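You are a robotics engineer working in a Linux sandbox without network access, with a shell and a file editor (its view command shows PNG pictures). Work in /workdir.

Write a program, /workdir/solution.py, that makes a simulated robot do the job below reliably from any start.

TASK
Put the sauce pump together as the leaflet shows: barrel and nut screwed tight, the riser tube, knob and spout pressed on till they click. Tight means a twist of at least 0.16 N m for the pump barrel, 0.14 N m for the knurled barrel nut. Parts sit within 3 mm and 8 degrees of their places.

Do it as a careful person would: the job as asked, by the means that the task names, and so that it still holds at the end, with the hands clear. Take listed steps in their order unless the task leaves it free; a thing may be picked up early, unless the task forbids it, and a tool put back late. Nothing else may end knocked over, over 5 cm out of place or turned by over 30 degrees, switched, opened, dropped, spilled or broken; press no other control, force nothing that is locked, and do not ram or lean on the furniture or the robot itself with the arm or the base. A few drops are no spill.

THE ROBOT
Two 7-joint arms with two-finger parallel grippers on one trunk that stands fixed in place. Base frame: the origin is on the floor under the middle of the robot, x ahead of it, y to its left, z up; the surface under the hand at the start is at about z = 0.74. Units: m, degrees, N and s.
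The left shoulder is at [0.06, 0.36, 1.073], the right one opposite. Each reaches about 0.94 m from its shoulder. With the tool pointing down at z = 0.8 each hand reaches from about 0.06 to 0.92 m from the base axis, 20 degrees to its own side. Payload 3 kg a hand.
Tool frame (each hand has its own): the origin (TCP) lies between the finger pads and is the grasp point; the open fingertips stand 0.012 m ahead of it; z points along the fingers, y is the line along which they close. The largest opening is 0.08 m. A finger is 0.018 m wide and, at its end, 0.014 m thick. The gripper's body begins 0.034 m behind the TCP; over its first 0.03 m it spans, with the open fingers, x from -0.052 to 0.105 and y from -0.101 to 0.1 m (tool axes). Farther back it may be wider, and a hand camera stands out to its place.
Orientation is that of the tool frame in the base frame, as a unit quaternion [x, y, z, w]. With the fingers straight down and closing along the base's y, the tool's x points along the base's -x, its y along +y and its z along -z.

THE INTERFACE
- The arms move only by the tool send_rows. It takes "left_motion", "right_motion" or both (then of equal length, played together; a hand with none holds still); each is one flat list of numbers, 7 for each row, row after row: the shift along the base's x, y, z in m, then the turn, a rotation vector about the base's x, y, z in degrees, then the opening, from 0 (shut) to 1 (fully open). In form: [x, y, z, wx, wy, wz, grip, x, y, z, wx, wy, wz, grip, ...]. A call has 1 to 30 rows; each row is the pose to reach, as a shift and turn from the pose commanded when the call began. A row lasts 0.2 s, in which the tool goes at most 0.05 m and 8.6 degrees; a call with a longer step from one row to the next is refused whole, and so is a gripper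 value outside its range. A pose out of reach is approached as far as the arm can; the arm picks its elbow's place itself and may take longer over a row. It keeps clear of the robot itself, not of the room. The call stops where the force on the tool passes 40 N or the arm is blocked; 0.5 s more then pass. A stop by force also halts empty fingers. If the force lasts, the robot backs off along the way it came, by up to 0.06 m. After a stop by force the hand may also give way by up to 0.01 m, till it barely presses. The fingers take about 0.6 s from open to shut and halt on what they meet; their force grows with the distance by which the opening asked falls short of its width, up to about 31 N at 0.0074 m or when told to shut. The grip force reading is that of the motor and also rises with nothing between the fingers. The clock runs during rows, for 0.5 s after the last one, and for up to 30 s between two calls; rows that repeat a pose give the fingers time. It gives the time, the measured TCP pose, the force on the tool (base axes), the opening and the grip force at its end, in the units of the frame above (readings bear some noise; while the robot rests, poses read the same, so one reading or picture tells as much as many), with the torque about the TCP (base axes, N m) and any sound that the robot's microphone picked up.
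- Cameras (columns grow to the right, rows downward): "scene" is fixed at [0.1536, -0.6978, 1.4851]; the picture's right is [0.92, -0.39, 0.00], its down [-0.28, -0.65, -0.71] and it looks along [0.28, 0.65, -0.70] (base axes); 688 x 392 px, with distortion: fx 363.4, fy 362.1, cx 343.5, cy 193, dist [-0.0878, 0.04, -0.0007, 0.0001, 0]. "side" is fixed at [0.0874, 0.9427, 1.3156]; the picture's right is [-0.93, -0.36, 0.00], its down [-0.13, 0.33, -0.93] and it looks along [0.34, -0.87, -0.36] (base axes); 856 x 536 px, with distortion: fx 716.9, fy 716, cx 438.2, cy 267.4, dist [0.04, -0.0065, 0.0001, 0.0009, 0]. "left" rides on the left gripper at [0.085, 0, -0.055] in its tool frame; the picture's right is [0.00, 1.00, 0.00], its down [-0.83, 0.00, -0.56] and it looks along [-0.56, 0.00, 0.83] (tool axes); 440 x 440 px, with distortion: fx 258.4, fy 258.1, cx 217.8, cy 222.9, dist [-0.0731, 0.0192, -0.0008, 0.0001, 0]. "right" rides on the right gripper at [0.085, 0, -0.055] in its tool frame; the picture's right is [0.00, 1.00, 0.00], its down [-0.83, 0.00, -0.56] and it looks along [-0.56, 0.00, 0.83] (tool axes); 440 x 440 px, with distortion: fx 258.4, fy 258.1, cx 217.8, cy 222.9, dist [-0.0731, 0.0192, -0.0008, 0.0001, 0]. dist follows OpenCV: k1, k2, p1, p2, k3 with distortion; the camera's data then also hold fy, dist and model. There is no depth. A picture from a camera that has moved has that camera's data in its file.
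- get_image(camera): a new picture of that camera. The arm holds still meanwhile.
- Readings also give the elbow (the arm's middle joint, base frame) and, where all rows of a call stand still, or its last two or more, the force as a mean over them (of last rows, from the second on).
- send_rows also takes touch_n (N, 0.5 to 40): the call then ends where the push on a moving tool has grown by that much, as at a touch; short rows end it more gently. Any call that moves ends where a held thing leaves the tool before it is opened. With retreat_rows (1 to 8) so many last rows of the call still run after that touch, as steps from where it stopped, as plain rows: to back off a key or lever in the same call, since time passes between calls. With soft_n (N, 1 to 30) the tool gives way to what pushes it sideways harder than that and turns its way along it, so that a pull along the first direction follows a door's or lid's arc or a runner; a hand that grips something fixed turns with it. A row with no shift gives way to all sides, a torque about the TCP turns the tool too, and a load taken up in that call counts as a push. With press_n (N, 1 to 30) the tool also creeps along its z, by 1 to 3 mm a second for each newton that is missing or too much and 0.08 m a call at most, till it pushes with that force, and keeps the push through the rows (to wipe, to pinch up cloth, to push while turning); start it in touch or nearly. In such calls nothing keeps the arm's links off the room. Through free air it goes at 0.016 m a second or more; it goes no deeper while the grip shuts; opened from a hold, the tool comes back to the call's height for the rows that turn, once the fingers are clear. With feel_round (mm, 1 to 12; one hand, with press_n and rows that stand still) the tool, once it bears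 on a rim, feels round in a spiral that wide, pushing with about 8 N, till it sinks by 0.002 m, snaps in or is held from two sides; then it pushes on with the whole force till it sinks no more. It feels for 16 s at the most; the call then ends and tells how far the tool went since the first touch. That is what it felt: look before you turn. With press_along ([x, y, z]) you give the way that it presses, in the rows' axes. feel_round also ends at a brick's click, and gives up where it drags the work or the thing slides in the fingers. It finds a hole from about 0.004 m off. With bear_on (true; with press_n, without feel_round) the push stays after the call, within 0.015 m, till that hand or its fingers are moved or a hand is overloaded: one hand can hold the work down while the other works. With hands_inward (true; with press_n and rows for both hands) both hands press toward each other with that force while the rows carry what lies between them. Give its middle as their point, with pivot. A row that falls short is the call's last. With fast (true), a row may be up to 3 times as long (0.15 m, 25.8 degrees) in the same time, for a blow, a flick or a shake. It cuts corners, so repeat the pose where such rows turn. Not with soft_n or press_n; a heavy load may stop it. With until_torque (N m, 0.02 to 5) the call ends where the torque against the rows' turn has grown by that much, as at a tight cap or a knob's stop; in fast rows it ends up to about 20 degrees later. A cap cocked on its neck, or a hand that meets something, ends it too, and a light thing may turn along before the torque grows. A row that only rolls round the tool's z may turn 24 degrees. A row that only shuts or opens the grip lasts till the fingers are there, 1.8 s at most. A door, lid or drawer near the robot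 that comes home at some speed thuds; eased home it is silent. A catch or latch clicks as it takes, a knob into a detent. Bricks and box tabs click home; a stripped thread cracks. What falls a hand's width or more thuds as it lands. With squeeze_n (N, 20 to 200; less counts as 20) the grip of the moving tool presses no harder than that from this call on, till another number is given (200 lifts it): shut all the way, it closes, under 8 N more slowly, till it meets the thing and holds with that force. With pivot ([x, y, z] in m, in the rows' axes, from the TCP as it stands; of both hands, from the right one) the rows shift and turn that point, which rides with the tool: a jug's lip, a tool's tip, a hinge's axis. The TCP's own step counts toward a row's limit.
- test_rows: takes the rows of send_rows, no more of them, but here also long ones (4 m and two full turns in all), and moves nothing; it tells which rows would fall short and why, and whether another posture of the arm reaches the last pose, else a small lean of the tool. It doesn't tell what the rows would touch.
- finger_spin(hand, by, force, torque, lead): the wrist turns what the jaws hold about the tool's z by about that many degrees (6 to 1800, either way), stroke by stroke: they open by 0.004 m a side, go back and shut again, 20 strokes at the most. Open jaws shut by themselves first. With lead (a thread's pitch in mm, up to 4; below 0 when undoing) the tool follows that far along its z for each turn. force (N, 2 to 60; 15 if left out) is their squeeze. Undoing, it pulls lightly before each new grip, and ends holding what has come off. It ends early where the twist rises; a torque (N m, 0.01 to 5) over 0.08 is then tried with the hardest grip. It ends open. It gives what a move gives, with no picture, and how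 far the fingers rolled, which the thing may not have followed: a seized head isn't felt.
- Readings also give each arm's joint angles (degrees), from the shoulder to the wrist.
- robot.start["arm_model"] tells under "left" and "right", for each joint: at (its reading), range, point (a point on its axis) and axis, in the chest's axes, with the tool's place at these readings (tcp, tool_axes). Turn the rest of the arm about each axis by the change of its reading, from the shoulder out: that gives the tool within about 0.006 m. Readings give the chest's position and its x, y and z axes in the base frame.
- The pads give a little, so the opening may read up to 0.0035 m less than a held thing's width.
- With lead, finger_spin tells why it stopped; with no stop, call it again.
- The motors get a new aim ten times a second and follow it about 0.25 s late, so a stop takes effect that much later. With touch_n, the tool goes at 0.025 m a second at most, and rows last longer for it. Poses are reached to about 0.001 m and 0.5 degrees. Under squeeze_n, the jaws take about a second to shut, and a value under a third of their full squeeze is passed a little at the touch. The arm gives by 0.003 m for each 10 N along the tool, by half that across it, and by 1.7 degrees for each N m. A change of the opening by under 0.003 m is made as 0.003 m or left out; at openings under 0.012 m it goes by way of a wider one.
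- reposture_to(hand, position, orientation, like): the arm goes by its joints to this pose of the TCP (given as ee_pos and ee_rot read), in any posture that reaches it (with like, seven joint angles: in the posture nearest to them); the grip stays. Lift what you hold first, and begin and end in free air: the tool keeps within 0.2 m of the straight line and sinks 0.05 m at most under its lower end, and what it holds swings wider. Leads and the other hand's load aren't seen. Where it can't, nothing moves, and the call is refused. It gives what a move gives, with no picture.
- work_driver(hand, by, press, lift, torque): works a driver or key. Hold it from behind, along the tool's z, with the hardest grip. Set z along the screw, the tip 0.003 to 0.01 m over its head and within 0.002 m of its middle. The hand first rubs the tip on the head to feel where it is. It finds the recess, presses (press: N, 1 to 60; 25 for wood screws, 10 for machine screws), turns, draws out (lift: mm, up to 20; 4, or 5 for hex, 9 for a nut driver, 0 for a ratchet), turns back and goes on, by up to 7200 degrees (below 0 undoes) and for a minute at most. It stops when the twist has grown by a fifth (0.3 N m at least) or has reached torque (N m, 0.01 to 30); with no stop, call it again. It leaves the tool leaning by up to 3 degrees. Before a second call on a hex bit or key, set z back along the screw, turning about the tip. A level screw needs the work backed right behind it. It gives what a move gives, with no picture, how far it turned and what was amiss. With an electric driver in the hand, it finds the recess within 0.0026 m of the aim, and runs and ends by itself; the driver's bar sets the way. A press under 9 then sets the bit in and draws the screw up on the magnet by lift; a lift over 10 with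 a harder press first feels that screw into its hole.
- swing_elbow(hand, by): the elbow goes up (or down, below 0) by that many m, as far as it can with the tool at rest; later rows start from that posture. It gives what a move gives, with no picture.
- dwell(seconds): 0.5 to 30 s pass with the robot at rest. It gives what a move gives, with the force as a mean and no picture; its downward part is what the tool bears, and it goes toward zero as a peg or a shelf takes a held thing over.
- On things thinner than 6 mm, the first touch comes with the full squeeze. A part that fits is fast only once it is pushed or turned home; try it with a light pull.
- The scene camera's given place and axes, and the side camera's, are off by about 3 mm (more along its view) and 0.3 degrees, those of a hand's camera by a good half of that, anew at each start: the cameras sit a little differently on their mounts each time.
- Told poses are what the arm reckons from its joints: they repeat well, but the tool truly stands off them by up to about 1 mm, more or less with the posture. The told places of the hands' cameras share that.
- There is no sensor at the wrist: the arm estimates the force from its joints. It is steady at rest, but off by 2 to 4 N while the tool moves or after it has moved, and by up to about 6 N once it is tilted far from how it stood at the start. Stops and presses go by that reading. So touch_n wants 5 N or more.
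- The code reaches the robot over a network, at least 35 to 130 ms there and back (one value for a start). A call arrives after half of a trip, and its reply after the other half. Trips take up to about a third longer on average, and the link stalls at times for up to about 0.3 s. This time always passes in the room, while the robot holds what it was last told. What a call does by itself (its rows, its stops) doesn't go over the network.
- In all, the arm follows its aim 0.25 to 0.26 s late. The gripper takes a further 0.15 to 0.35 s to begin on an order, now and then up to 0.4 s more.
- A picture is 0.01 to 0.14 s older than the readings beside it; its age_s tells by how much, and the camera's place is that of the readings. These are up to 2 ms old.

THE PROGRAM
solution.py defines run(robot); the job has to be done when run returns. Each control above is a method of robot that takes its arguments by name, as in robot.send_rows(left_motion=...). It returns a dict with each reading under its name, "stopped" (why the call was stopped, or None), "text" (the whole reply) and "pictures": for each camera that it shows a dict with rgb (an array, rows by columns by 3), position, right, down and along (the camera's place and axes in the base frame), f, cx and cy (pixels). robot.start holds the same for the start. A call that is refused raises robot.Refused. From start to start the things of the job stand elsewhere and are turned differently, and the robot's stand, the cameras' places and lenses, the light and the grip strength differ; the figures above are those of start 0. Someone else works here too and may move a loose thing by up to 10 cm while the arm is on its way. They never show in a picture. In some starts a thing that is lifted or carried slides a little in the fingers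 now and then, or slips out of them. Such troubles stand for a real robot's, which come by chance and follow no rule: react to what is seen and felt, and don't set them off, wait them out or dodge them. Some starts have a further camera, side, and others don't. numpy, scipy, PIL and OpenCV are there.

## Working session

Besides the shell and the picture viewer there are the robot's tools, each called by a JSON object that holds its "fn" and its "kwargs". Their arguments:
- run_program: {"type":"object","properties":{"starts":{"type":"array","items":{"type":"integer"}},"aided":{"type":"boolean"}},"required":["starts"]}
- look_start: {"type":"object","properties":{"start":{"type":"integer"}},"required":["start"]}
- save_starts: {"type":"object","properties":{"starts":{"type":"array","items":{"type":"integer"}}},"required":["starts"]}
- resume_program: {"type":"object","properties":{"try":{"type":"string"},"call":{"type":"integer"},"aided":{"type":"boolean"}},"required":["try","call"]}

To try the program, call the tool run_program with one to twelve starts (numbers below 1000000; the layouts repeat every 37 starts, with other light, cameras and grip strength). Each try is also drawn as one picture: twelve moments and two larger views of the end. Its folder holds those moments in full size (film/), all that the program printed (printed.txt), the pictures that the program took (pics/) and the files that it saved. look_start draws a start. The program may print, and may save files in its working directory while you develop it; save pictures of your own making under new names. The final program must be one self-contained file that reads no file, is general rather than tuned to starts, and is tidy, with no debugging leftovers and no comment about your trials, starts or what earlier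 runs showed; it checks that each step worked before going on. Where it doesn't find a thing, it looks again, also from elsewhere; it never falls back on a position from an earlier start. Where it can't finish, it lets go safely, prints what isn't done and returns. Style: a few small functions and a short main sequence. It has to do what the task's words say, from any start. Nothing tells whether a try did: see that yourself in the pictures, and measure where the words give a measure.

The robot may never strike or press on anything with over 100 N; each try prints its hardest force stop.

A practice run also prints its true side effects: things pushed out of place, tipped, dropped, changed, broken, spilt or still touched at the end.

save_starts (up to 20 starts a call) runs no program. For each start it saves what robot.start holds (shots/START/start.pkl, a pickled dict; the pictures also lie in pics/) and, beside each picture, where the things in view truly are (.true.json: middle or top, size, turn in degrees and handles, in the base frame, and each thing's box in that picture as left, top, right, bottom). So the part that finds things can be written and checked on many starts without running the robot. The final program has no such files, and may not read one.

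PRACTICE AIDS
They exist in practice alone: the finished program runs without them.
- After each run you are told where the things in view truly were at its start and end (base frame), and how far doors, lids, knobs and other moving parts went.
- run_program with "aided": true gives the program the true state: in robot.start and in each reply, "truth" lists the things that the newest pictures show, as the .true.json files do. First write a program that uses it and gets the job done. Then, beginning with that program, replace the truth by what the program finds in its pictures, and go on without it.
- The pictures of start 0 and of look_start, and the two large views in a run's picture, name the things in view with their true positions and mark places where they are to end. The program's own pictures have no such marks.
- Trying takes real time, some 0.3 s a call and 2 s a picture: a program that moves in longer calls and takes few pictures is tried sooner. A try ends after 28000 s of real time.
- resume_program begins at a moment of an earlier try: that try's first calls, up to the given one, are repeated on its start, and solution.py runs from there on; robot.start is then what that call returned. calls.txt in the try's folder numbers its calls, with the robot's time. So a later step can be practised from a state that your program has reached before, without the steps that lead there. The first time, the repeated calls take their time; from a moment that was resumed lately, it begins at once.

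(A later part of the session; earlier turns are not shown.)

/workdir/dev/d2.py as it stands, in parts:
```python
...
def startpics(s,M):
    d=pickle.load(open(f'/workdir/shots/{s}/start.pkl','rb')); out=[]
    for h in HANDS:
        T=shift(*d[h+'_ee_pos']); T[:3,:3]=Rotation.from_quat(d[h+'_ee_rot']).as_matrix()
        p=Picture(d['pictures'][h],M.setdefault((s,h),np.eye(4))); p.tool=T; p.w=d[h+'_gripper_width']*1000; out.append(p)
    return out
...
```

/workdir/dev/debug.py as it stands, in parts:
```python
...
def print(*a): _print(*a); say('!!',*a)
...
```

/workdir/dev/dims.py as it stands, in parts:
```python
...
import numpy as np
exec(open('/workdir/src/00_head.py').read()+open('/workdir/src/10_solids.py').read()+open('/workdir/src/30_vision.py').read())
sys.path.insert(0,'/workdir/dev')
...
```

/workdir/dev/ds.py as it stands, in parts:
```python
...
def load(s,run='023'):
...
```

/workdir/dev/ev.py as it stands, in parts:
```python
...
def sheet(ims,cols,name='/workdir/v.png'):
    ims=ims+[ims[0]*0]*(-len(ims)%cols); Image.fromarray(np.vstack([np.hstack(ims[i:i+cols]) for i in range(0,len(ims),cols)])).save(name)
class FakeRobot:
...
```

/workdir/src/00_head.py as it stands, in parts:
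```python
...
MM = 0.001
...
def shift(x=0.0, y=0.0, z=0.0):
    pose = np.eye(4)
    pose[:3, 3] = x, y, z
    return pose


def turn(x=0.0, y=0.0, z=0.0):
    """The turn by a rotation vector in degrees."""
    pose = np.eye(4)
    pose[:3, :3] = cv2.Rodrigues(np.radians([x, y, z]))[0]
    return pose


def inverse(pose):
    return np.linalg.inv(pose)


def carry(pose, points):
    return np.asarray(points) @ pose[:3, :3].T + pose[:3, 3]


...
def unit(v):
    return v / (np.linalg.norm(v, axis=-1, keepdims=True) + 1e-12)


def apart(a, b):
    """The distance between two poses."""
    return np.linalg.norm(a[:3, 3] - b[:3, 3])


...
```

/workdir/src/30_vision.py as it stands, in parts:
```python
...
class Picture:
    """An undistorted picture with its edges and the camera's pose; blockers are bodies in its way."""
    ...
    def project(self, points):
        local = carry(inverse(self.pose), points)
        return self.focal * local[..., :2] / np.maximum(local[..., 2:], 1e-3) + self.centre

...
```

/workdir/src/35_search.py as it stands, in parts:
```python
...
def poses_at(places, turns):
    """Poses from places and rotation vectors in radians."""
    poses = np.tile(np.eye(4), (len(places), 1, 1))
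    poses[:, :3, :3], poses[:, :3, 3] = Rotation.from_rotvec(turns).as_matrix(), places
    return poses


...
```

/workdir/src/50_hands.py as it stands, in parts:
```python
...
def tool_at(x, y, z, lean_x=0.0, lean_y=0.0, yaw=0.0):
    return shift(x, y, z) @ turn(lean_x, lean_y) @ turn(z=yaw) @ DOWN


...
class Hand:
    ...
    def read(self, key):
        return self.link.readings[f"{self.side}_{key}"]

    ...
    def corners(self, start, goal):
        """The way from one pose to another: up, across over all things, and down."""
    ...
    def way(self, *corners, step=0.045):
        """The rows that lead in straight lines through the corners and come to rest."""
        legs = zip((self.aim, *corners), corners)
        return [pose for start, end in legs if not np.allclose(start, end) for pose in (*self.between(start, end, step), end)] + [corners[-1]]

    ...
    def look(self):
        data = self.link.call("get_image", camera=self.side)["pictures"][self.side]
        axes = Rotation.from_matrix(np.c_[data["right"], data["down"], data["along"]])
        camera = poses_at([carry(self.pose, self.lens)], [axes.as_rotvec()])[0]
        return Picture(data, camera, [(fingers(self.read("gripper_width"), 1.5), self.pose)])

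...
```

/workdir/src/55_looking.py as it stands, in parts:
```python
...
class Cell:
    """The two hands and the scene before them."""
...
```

```bash
cd /workdir; grep -E "lowered|stroke" runs/027_start17/log.txt | cut -c1-200; echo;  grep -E "lowered|stroke|leant|blocked" runs/027_start28/log.txt | cut -c1-200 | head -20; grep -B3 -E "leant|blocked" runs/027_start8/log.txt | cut -c1-250; ls runs/027_start17/film; cat runs/027_start17/pics/$(ls runs/027_start17/pics | grep json | tail -1) | head -c 900
```

```text
[53 94s 234r]   lowered True left [0.514 0.031 0.802] lean [0. 0.] roll -2 [24, 29, 11, 124, -12, 28, -39]
[74 125s 288r]   lowered True left [ 0.522 -0.036  0.802] lean [0. 0.] roll -10 [36, 34, 4, 114, -5, 32, -52]
[97 163s 357r]   lowered True left [0.514 0.03  0.789] lean [0. 0.] roll -5 [24, 31, 10, 123, -12, 26, -42]
[119 197s 423r]   lowered True left [0.514 0.032 0.869] lean [-0. -0.] roll 10 [21, 20, 14, 125, -7, 35, -30]
[148 242s 501r]  stroke barrel left [0.514 0.03  0.869] lean [0. 0.] roll 64 24 camz 0.0 [15.1, 16.2, 21.0, 124.7, -9.0, 40.1, 25.3]
[209 396s 791r]   lowered True left [ 0.522 -0.035  0.88 ] lean [0. 0.] roll -6 [18, 27, 24, 114, -16, 43, -40]
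[249 454s 885r]   lowered True right [0.518 0.002 0.866] lean [0. 0.] roll 14 [6, 27, 32, 119, -22, 39, -44]
[303 537s 1015r]   lowered True left [0.513 0.032 0.882] lean [-1. -1.] roll 38 [85, 27, -49, 125, 33, 40, -30]
[375 654s 1211r]   lowered True right [0.514 0.031 0.913] lean [ 0. -0.] roll -6 [63, 22, -24, 116, 12, 45, -47]
[397 693s 1279r]   lowered True right [0.514 0.031 0.903] lean [0. 0.] roll -7 [63, 23, -23, 116, 13, 43, -46]
[402 705s 1296r]  stroke nut right [0.51  0.03  0.876] lean [  5. -44.] roll 97 24 camz 0.69 [72.8, 16.9, -31.2, 130.5, -94.4, 17.1, -52.4]
[467 879s 1649r]   lowered True right [0.515 0.031 0.903] lean [-1. -0.] roll 13 [85, 30, -46, 115, 28, 48, -77]
[488 917s 1705r]   lowered True right [0.514 0.03  0.911] lean [-0.  0.] roll -7 [88, 31, -50, 114, 31, 49, -58]
[510 956s 1766r]   lowered True right [0.514 0.032 0.943] lean [-0. -0.] roll 4 [160, -40, -112, 112, -44, 60, -21]
[712 1258s 2165r]   lowered True left [ 0.522 -0.034  0.919] lean [-0.  1.] roll 104 [36, 20, 5, 115, 0, 44, 59]

[53 97s 239r]   lowered True left [0.565 0.073 0.802] lean [0. 0.] roll 1 [23, 31, 7, 120, -7, 30, -40]
[74 128s 292r]   lowered True left [0.55  0.008 0.802] lean [0. 0.] roll -1 [30, 33, 5, 115, -6, 32, -42]
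[99 166s 363r]   lowered True left [0.565 0.073 0.789] lean [0. 0.] roll 4 [32, 33, -2, 119, 2, 28, -43]
[122 202s 438r]   lowered True left [0.565 0.073 0.869] lean [-0. -0.] roll 10 [32, 22, -2, 121, 2, 36, -36]
[145 217s 499r]  stroke barrel left [0.565 0.072 0.869] lean [0. 0.] roll 110 24 camz -0.0 [43.2, 18.6, -13.8, 120.3, 6.8, 41.5, 60.5]
[206 400s 847r]   lowered True left [0.55  0.007 0.88 ] lean [ 1. -0.] roll -8 [28, 24, 8, 116, -8, 40, -48]
[243 457s 943r]   lowered True right [0.56  0.044 0.865] lean [-0.  0.] roll -9 [22, 33, 18, 106, -15, 44, -27]
[269 502s 1027r]   lowered True left [0.567 0.072 0.882] lean [1. 0.] roll 5 [38, 23, -8, 119, 5, 39, -43]
[314 578s 1161r]   lowered True right [0.568 0.072 0.912] lean [ 0. -0.] roll -21 [164, -73, -98, 95, -73, 80, 11]
[343 614s 1230r]    reply: ['the right upper arm leant on something, up to 117 N', 'hardest press of base, trunk or arm so far: 44 N', 'stopped in row 9 (right hand): the arm was blocked (upper arm on
[344 615s 1233r]    reply: ['the right upper arm leant on something, up to 45 N', 'hardest press of base, trunk or arm so far: 44 N', 'stopped (right hand): the arm was blocked (upper arm on something
[346 616s 1235r]    reply: ['the right upper arm leant on something, up to 5 N', 'hardest press of base, trunk or arm so far: 44 N']
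[347 618s 1238r]    reply: ['the right upper arm leant on something, up to 27 N', 'hardest press of base, trunk or arm so far: 44 N', 'stopped in row 4 (right hand): the arm was blocked (upper arm on 
[348 619s 1240r]    reply: ['the right upper arm leant on something, up to 39 N', 'hardest press of base, trunk or arm so far: 44 N', 'stopped (right hand): the arm was blocked (upper arm on something
[350 622s 1248r]    reply: ['the right upper arm leant on something, up to 31 N', 'hardest press of base, trunk or arm so far: 44 N', 'stopped in row 15 (right hand): the arm was blocked (upper arm on
[352 624s 1252r]    reply: ['the right upper arm leant on something, up to 29 N', 'hardest press of base, trunk or arm so far: 44 N']
[355 625s 1255r]    reply: ['the right upper arm leant on something, up to 16 N', 'hardest press of base, trunk or arm so far: 44 N']
[356 627s 1258r]    reply: ['the right upper arm leant on something, up to 37 N', 'hardest press of base, trunk or arm so far: 44 N', 'stopped in row 4 (right hand): the arm was blocked (upper arm on 
[357 628s 1260r]    reply: ['the right upper arm leant on something, up to 40 N', 'hardest press of base, trunk or arm so far: 44 N', 'stopped (right hand): the arm was blocked (upper arm on something
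[359 630s 1266r]    reply: ['the right upper arm leant on something, up to 28 N', 'hardest press of base, trunk or arm so far: 44 N']
[128 209s 462r]    test: left hand would fall short: row 12, 13, 14, 15, 16, 17, 18 (row 12: joint 7 at its end (1 is at the shoulder); short by 0.001 m an
[131 212s 467r]    test: left hand would fall short: row 9, 10, 11, 12, 13 (row 9: joint 2, 7 at its end (1 is at the shoulder); short by 0.002 m and 110.0
[132 212s 471r]    test: left hand would fall short: row 10, 11, 12, 13, 14, 15, 17, 18, 19, 20, 21, 22 (row 10: joint 2, 7 at its end (1 is at the shoulde
[137 221s 481r]    reply: ['the right forearm leant on something, up to 35 N', 'hardest press of base, trunk or arm so far: 32 N', 'stopped in row 9 (right hand): the arm was blocked (forearm on something outside); the commanded pose is now the measu
00_0s.png
01_37s.png
02_97s.png
03_147s.png
04_205s.png
05_304s.png
06_382s.png
07_537s.png
08_747s.png
09_931s.png
10_1092s.png
11_1282s.png
{"position": [0.4381, -0.0397, 1.0431], "right": [-0.0806, 0.9968, -0.0015], "down": [0.8217, 0.0673, 0.5659], "along": [0.5642, 0.0444, -0.8245], "f": 258.4, "cx": 217.8, "cy": 222.9, "fy": 258.1, "dist": [-0.0731, 0.0192, -0.0008, 0.0001, 0], "model": "radial", "age_s": 0.045}
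```

View /workdir/runs/027_start17/film.png

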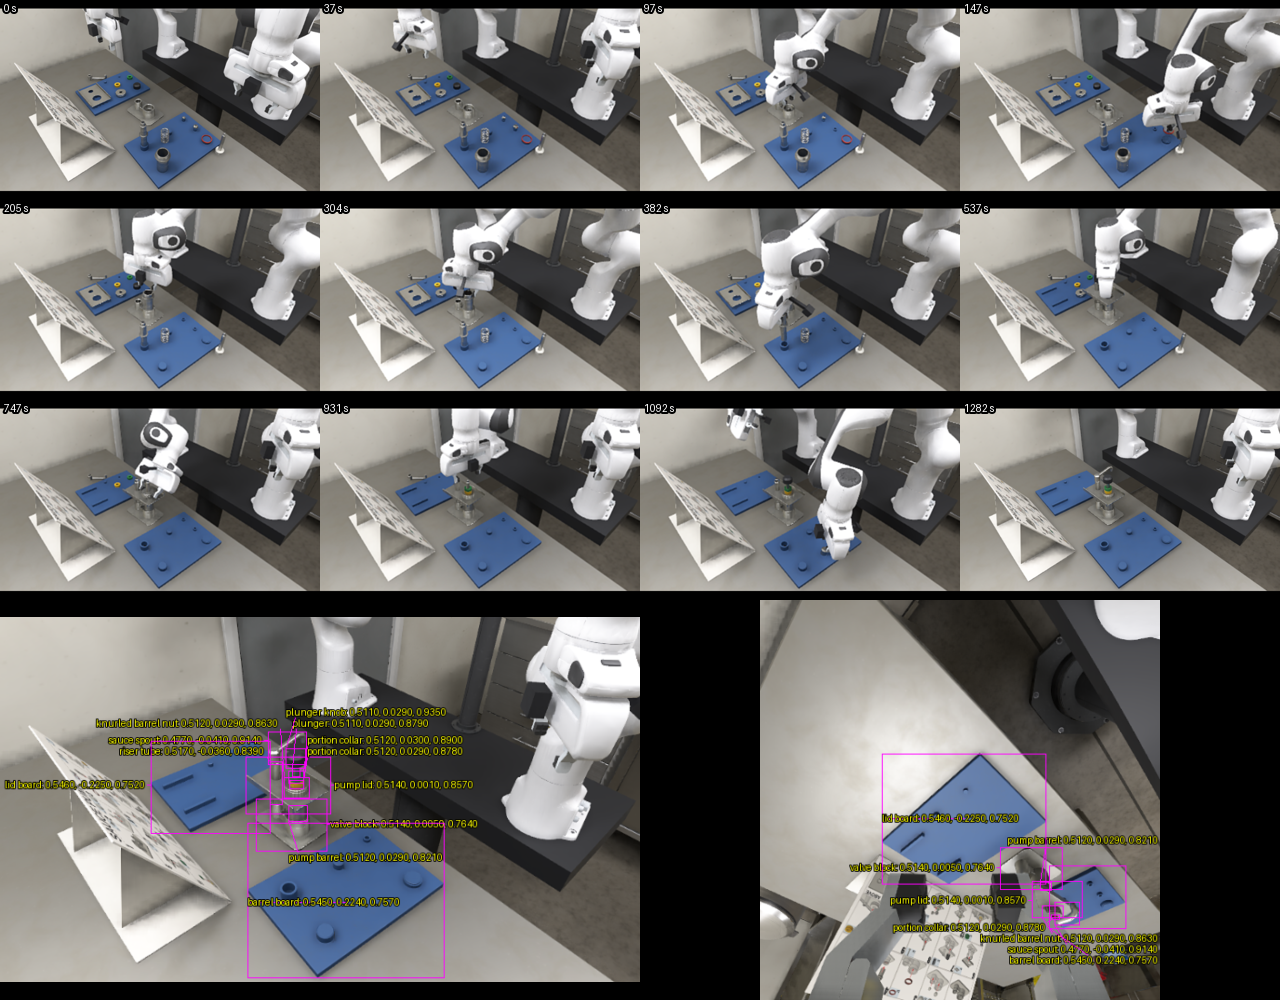

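```bash
cd /workdir; ls shots | sort -n | tr '\n' ' '; cat > dev/wall.py <<'E'
exec(open('/workdir/dev/ev.py').read())
ims=[]
for s in map(int,sys.argv[1:]):
    st=pickle.load(open(f'/workdir/shots/{s}/start.pkl','rb'))
    if 'side' not in st['pictures']: print(s,'no side'); continue
    d=st['pictures']['side']; cam=np.eye(4); cam[:3,:3]=np.c_[d['right'],d['down'],d['along']]; cam[:3,3]=d['position']
    p=Picture(d,cam)
    X,Y=np.meshgrid(np.arange(1.2,0.1,-0.004),np.arange(0.3,-1.1,-0.004),indexing='ij')
    uv=p.project(np.c_[X.ravel(),Y.ravel(),X.ravel()*0+.74]).reshape(*X.shape,2).astype(np.float32)
    im=cv2.remap(p.image,uv[...,0],uv[...,1],cv2.INTER_LINEAR).astype(np.uint8)
    for y in np.arange(0.2,-1.1,-0.1):
        u=int((0.3-y)/0.004); cv2.line(im,(u,0),(u,8),(255,0,0)); cv2.putText(im,'%d'%round(y*10),(u-8,20),0,0.3,(255,0,0))
    cv2.putText(im,str(s),(5,260),0,0.7,(255,255,0),2); ims.append(im); print(s,np.round(st['pictures']['scene']['position'],2))
sheet(ims,4)
E
python3 dev/wall.py 0 1 2 3 4 5 6 7 8 9 10 11 12 13 14 15 16 17 18 19 28
```

```text
0 1 2 3 4 5 6 7 8 9 10 11 12 13 14 15 16 17 18 19 20 21 22 23 24 25 26 27 28 29 30 31 32 33 34 35 36 37 38 39 0 [ 0.15 -0.7   1.49]
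1 [-0.04 -0.67  1.42]
2 [ 1.05 -0.4   1.41]
3 [0.85 0.5  1.66]
4 [0.01 0.81 1.56]
5 [0.73 0.56 1.61]
6 [0.69 0.48 1.67]
7 [1.2  0.08 1.43]
8 [1.03 0.25 1.58]
9 [0.38 0.55 1.43]
10 [0.17 0.58 1.4 ]
11 [1.11 0.07 1.6 ]
12 [0.66 0.89 2.26]
13 [0.72 0.59 1.53]
14 [-0.08  0.63  1.4 ]
15 [ 1.13 -0.46  1.57]
16 [0.58 0.44 1.64]
17 [0.94 0.6  1.42]
18 [1.11 0.09 1.52]
19 [0.88 0.44 1.61]
28 [1.17 0.22 1.51]
```

View /workdir/v.png

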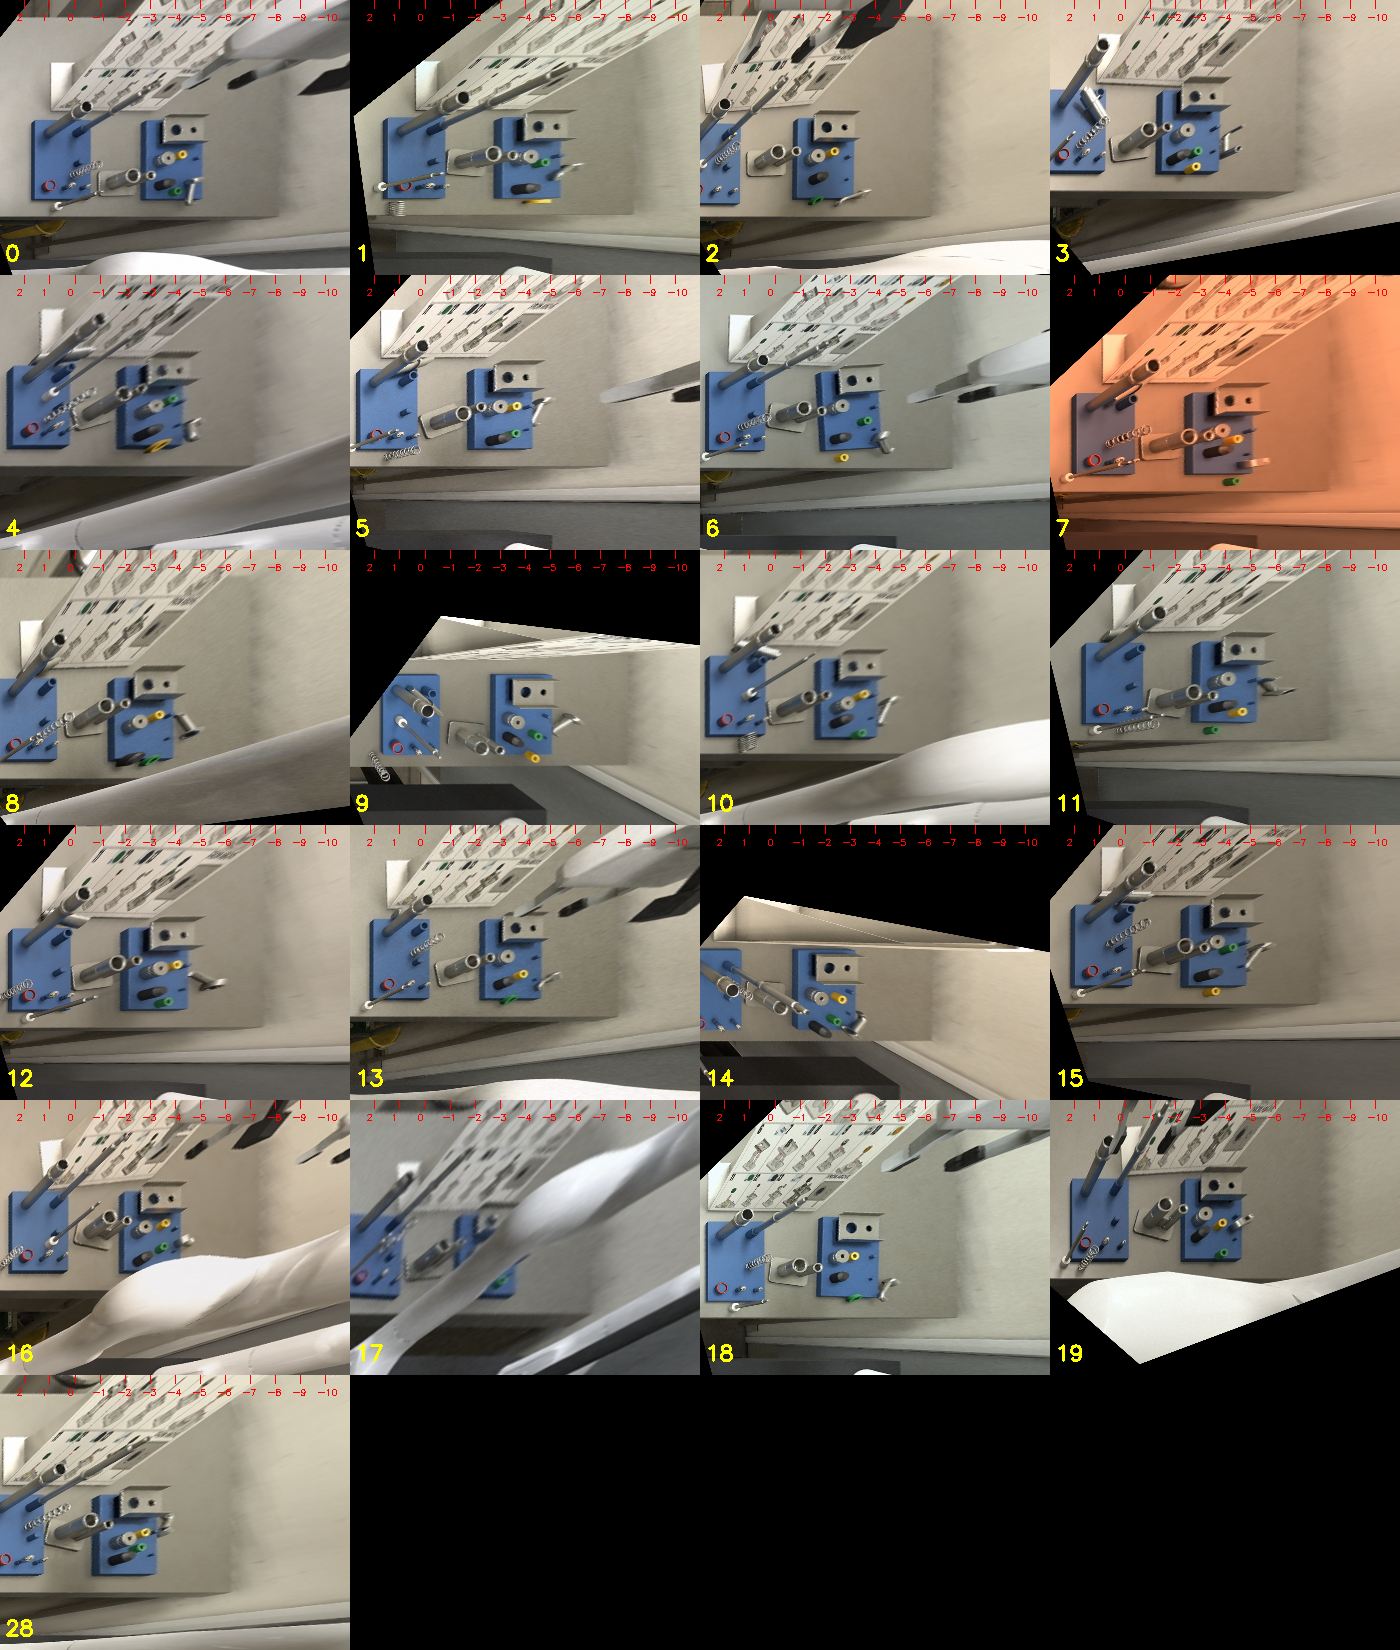

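```bash
cd /workdir; grep -v "hardest press" runs/027_start4/log.txt | sed -n 18,50p | cut -c1-220; grep -h -E "jaws 0.0" runs/027_start*/log.txt | awk '{print $7}' | sort -n | awk '$1<21.5' | tr '\n' ' '; echo; grep -n -E "^\[(12[5-9]|13[0-9]) " runs/027_start8/log.txt | cut -c1-200
```

```text
[34 39s 153r] == large ball
[38 75s 196r]  pick large ball left [0.538 0.165 0.778] lean [0. 0.] roll 16 final cost 0.0 crowd 1.02
[40 79s 202r]   refine pick large ball 1 share 0.4 err [-1.4  0.7 -0.3] tilt 0.0/0
[43 85s 209r]   creep left 0.31 z 779.0 calls 1 F [0.6, -0.2, 2.9]
[44 86s 212r]   jaws 0.0 -> 20.5 Mz 0.19 0.15
[50 93s 229r]   fit measure_block block share 0.58 moved [-0.09  0.25  0.09] err [-1.  -0.7 -0.7] tilt 0.0/0 yaw -0.2
[53 98s 236r]   creep left 0.1 z 802.1 calls 1 F [0.3, 0.3, 3.5]
[53 98s 236r]   lowered True left [ 0.63  -0.037  0.802] lean [-0. -0.] roll -16 [16, 49, 22, 90, -24, 46, -48]
[54 100s 239r]   jaws 28.0 -> 28.4 Mz -0.18 -0.18
[58 105s 247r]   fit measure_block block share 0.6 moved [ 0.26 -0.04  0.22] err [-0.7 -0.8 -0.5] tilt 0.0/0 yaw -0.2
[58 105s 247r]   sits large ball share 0.43 off [-0.15 -0.38  0.03] err [-0.5 -0.9 -0.5] tilt 0.0/10
[58 105s 247r]  done large ball err [-0.3 -0.5 -0.5] tilt 0.0/10
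[58 105s 247r] == small ball
[59 105s 251r]  pick small ball left [0.539 0.095 0.776] lean [-0.  0.] roll -23 final cost 0.0 crowd 1.24
[61 110s 257r]   refine pick small ball 1 share 0.42 err [-0.3  0.8  0.6] tilt 0.0/0
[64 116s 264r]   creep left 0.29 z 775.9 calls 1 F [0.3, 0.2, 3.4]
[65 117s 266r]   jaws 0.0 -> 14.0 Mz -0.04 -0.06
[69 123s 279r]    reply: ['heard: thud', 'stopped in row 11 (left hand): the held thing left the tool; the commanded pose is now the measured one']
[69 123s 279r] !! Trying again: the small ball left the left hand.
[72 128s 286r]    reply: ['heard: thud, thud']
[84 142s 308r]   refine missing riser 3 share 0.47 err [ 0.7 -0.  -2.2] tilt 76.1/76
[84 142s 309r]   refine missing lid 3 share 0.64 err [-1.  -1.5 -1.7] tilt 0.0/0 yaw -0.3
[84 142s 310r]   refine missing spring 4 share 0.42 err [-1.   0.3  0.6] tilt 0.0/0
[84 142s 310r]   refine missing plunger 4 share 0.58 err [-0.5  0.1  0.5] tilt 0.0/0
[84 142s 311r]   refine missing nut 4 share 0.61 err [-0.2  0.1 -1. ] tilt 0.0/0
[84 142s 311r]   refine missing knob 4 share 0.62 err [-0.3 -0.1 -0. ] tilt 0.0/0
[84 142s 317r]  find small ball 0.33 share 0.2 err [ -506.  -1014.6   741.4] tilt 0.0/26
[89 159s 340r]    reposture left
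[95 168s 357r]  find small ball 0.04 share 0.23 err [-493.2 -980.5  739.3] tilt 0.0/26
[110 188s 386r]   refine missing seal 4 share 0.63 err [-0.4 -0.6 -0.4] tilt 0.0/0
[110 188s 387r]   refine missing barrel 4 share 0.27 err [-0.5 -0.  14.2] tilt 0.0/0
[110 188s 388r]   refine missing riser 4 share 0.34 err [-0.9  0.3 -4.4] tilt 76.0/76
[110 188s 389r]   refine missing spring 4 share 0.41 err [-0.7 -0.6  1.5] tilt 0.0/0
0.0 0.0 0.0 0.0 0.0 0.0 0.0 0.0 0.0 0.0 0.0 10.5 10.6 10.8 10.9 10.9 11.0 12.5 12.7 13.2 13.2 13.3 13.3 13.3 13.5 13.5 13.6 13.6 14.0 14.1 14.1 14.3 14.3 14.3 14.3 14.4 14.5 14.6 20.2 20.3 20.3 20.3 20.4 20.5 20.5 20.5 20.5 20.5 20.7 21.1 21.1 21.3 21.3 21.4 
66:[126 209s 455r]    test: left hand would fall short: row 9, 10, 11, 12, 13 (row 9: joint 7 at its end (1 is at the shoulder); short by 0.001 m and 62.0 deg
67:[127 209s 458r]    test: left hand would fall short: row 14, 15, 16 (row 14: joint 7 at its end (1 is at the shoulder); short by 0.0 m and 68.0 degrees; an
68:[128 209s 462r]    test: left hand would fall short: row 12, 13, 14, 15, 16, 17, 18 (row 12: joint 7 at its end (1 is at the shoulder); short by 0.001 m an
69:[131 212s 467r]    test: left hand would fall short: row 9, 10, 11, 12, 13 (row 9: joint 2, 7 at its end (1 is at the shoulder); short by 0.002 m and 110.0
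70:[132 212s 471r]    test: left hand would fall short: row 10, 11, 12, 13, 14, 15, 17, 18, 19, 20, 21, 22 (row 10: joint 2, 7 at its end (1 is at the shoulde
71:[137 221s 481r]    reply: ['the right forearm leant on something, up to 35 N', 'hardest press of base, trunk or arm so far: 32 N', 'stopped in row 9 (right hand): the arm was blocked (forearm on so
72:[139 225s 486r]    reply: ['hardest press of base, trunk or arm so far: 32 N']
```

```bash
cd /workdir; cp -r src src_bak1; cat > src/45_arms.py <<'E'


# ---------------------------------------------------------------- the arms

class Arm:
    """The kinematics of one arm. Methods take rows of joint angles in degrees."""
    SEEDS = np.array([(0, 10, swivel, 120, wrist, 50, roll) for swivel in (0, 30, -30) for wrist in (0, 90, -90) for roll in (-150, -45, 60)], float)

    def __init__(self, start, side):
        model, chest = start["arm_model"][side], pose_from(start["chest position"], start["chest axes"])
        self.points, self.axes = carry(chest, model["point"]), unit(model["axis"] @ chest[:3, :3].T)
        self.at, self.limits = np.array(model["at"]), np.transpose(model["range"])
        self.tool = chest @ pose_from(model["tcp"], model["tool_axes"])

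    def links(self, joints):
        """How each link has moved since the start."""
        turns = (np.radians(joints - self.at)[..., None] * self.axes).reshape(-1, 3)
        moves = poses_at(np.tile(self.points, (len(joints), 1)), turns).reshape(-1, 7, 4, 4) @ [shift(*-point) for point in self.points]
        return np.stack(list(itertools.accumulate(moves.swapaxes(0, 1), np.matmul)), 1)

    def tools(self, joints):
        return self.links(joints)[:, -1] @ self.tool

    def solve(self, goal, joints, free=(1, 1, 1, 1, 1, 1, 1)):
        """Moves the free joints as little as needed to bring the tool to the goal; gives the rows and a cost for each."""
        for _ in range(40):
            links = self.links(joints)
            tools, axes = links[:, -1] @ self.tool, np.einsum("njab,jb->nja", links[..., :3, :3], self.axes)
            points = np.einsum("njab,jb->nja", links[..., :3, :3], self.points) + links[..., :3, 3]
            error = np.c_[goal[:3, 3] - tools[:, :3, 3], 0.2 * Rotation.from_matrix(goal[:3, :3] @ tools[:, :3, :3].swapaxes(1, 2)).as_rotvec()]
            missed = np.linalg.norm(error, axis=1) > 1 * MM
            if not missed.any():
                break
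            slopes = np.dstack([np.cross(axes, tools[:, None, :3, 3] - points), 0.2 * axes]) * np.c_[list(free)]
            step = slopes @ np.linalg.solve(slopes.swapaxes(1, 2) @ slopes + 1e-4 * np.eye(6), error[..., None])
            joints = np.clip(joints + np.clip(np.degrees(step[..., 0]), -25, 25), *self.limits)
        room = np.minimum(joints - self.limits[0], self.limits[1] - joints)
        elbow = points[:, 3] - self.points[0]
        awkward = missed | (room.min(1) < 4) | (elbow[:, 1] * np.sign(self.points[0, 1]) > 0.11) | (elbow[:, 2] < 0.12)
        return joints, np.where(awkward, np.inf, np.exp(-room / 15).sum(1) + abs(joints[:, 2]) / 30 + abs(joints[:, 4]) / 200)

    def trace(self, joints, poses):
        """Follows the poses from each row; gives the last rows and the highest costs on the way."""
        worst = np.zeros(len(joints))
        for pose in poses:
            joints, costs = self.solve(pose, joints)
            worst = np.maximum(worst, costs)
        return joints, worst

    def posture(self, goal, further=()):
        """The easiest joint angles at the goal, with the elbow up, from which the further poses can be followed; or None."""
        joints, costs = self.solve(goal, self.SEEDS, free=(1, 1, 0, 1, 1, 1, 1))
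        joints, costs = joints[costs < np.inf], costs[costs < np.inf]
        costs = costs + self.trace(joints, further)[1] if len(joints) else costs
        return joints[costs.argmin()] if np.isfinite(costs).any() else None
E
python3 - <<'E'
import re
p='/workdir/src/00_head.py'; s=open(p).read()
s=s.replace('''def inverse(pose):''','''def pose_from(position, axes):
    return shift(*position) @ turn(*Rotation.from_matrix(np.transpose(axes)).as_rotvec(degrees=True))


def inverse(pose):''')
open(p,'w').write(s)
E
cat > dev/t_arm.py <<'E'
exec(open('/workdir/dev/ev.py').read())
import time
c=Cell(FakeRobot()); st=c.link.robot.start
for h,q0,seq in ((c.hands[1],[-4,-47,-7,155,-5,72,-52],[([26,12,10,122,-3,46,-42],[17,12,19,122,-6,46,-40]),([18,-5,10,148,1,37,7],[6,-5,21,148,3,37,5]),([-2,-26,2,165,2,40,-46],[-14,-26,16,164,10,41,-52]),([-6,18,38,123,-98,10,90],[77,18,-43,135,-14,-12,26]),([-52,98,90,127,-32,17,-19],None)]),
   (c.hands[0],[5,-48,-14,155,-11,73,-46],[([36,12,0,122,0,46,-44],[54,12,-18,122,5,46,-48]),([53,-6,-26,148,-4,37,10],[48,-6,-21,148,-3,37,9]),([28,-29,-31,164,-21,43,-30],[14,-26,-16,164,-10,42,-38]),([29,14,1,122,-94,2,93],[79,19,-47,134,-26,-12,37]),([-52,99,90,127,-31,17,-21],None)])):
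    A=Arm(st,h.side); s=h.sign; q=np.array([q0],float); h.aim=A.tools(q)[0]; print(h.aim[:3,3])
    for T,(real,nxt) in zip((tool_at(0.52,0.03*s,0.95,yaw=-80*s),tool_at(0.45,0.16*s,0.93,yaw=-20*s),tool_at(0.4,0.36*s,0.95,yaw=-45*s),tool_at(0.56,-0.02*s,0.98,lean_x=-20*s,lean_y=-39,yaw=-30*s),tool_at(0.58,0,1.08,lean_x=-88*s,yaw=-45*s)),seq):
        t=time.time(); qq,w=A.trace(q,h.way(*h.corners(h.aim,T))); t1=time.time(); P=A.posture(T); t2=time.time()
        print(qq[0].round(),w.round(1),real,'fk err',round(apart(A.tools(np.array([real],float))[0],T)*1000),'tidy',None if P is None else P.round(),'%.2f %.2f'%(t1-t,t2-t1))
        h.aim=T; q=np.array([nxt or real],float)
E
python3 dev/t_arm.py
```

```text
[ 0.3579128  -0.42334063  1.09969217]
[ 25.  12.  11. 122.  -3.  46. -42.] [0.8] [26, 12, 10, 122, -3, 46, -42] fk err 3 tidy [ 36.  12.   0. 122.   0.  46. -44.] 0.01 0.01
[ 17.  -5.  10. 148.   1.  37.   6.] [0.7] [18, -5, 10, 148, 1, 37, 7] fk err 5 tidy [ 27.  -5.   0. 148.   0.  37.   7.] 0.01 0.01
[ -3. -25.   3. 165.   2.  41. -47.] [0.9] [-2, -26, 2, 165, 2, 40, -46] fk err 2 tidy [ -0. -25.   0. 165.   0.  41. -45.] 0.01 0.01
[ 11.  15.  20. 122. -97.   6.  93.] [1.9] [-6, 18, 38, 123, -98, 10, 90] fk err 4 tidy [ 50.  19.   0. 120.  88. -16. -73.] 0.01 0.01
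[-52.  99.  90. 126. -33.  18. -19.] [inf] [-52, 98, 90, 127, -32, 17, -19] fk err 4 tidy [ 19.  13.   0. 121. 102.  75. -91.] 0.02 0.01
[0.3571205  0.42137819 1.09744057]
[ 37.  12.  -2. 122.   0.  46. -45.] [1.1] [36, 12, 0, 122, 0, 46, -44] fk err 4 tidy [ 36.  12.   0. 122.  -0.  46. -44.] 0.01 0.01
[ 57.  -6. -30. 148.  -5.  37.  11.] [1.2] [53, -6, -26, 148, -4, 37, 10] fk err 5 tidy [ 27.  -5.   0. 148.  -0.  37.   7.] 0.01 0.01
[ 30. -29. -34. 164. -23.  44. -28.] [1.8] [28, -29, -31, 164, -21, 43, -30] fk err 5 tidy [  0. -25.   0. 165.  -0.  41. -45.] 0.01 0.01
[ 39.  15. -10. 122. -94.  -0.  95.] [1.2] [29, 14, 1, 122, -94, 2, 93] fk err 6 tidy [ 50.  19.   0. 120.  88. -16. -74.] 0.01 0.01
[-52.  99.  90. 126. -33.  18. -19.] [inf] [-52, 99, 90, 127, -31, 17, -21] fk err 3 tidy [ 19.  13.   0. 121. 102.  75. -91.] 0.02 0.01
```

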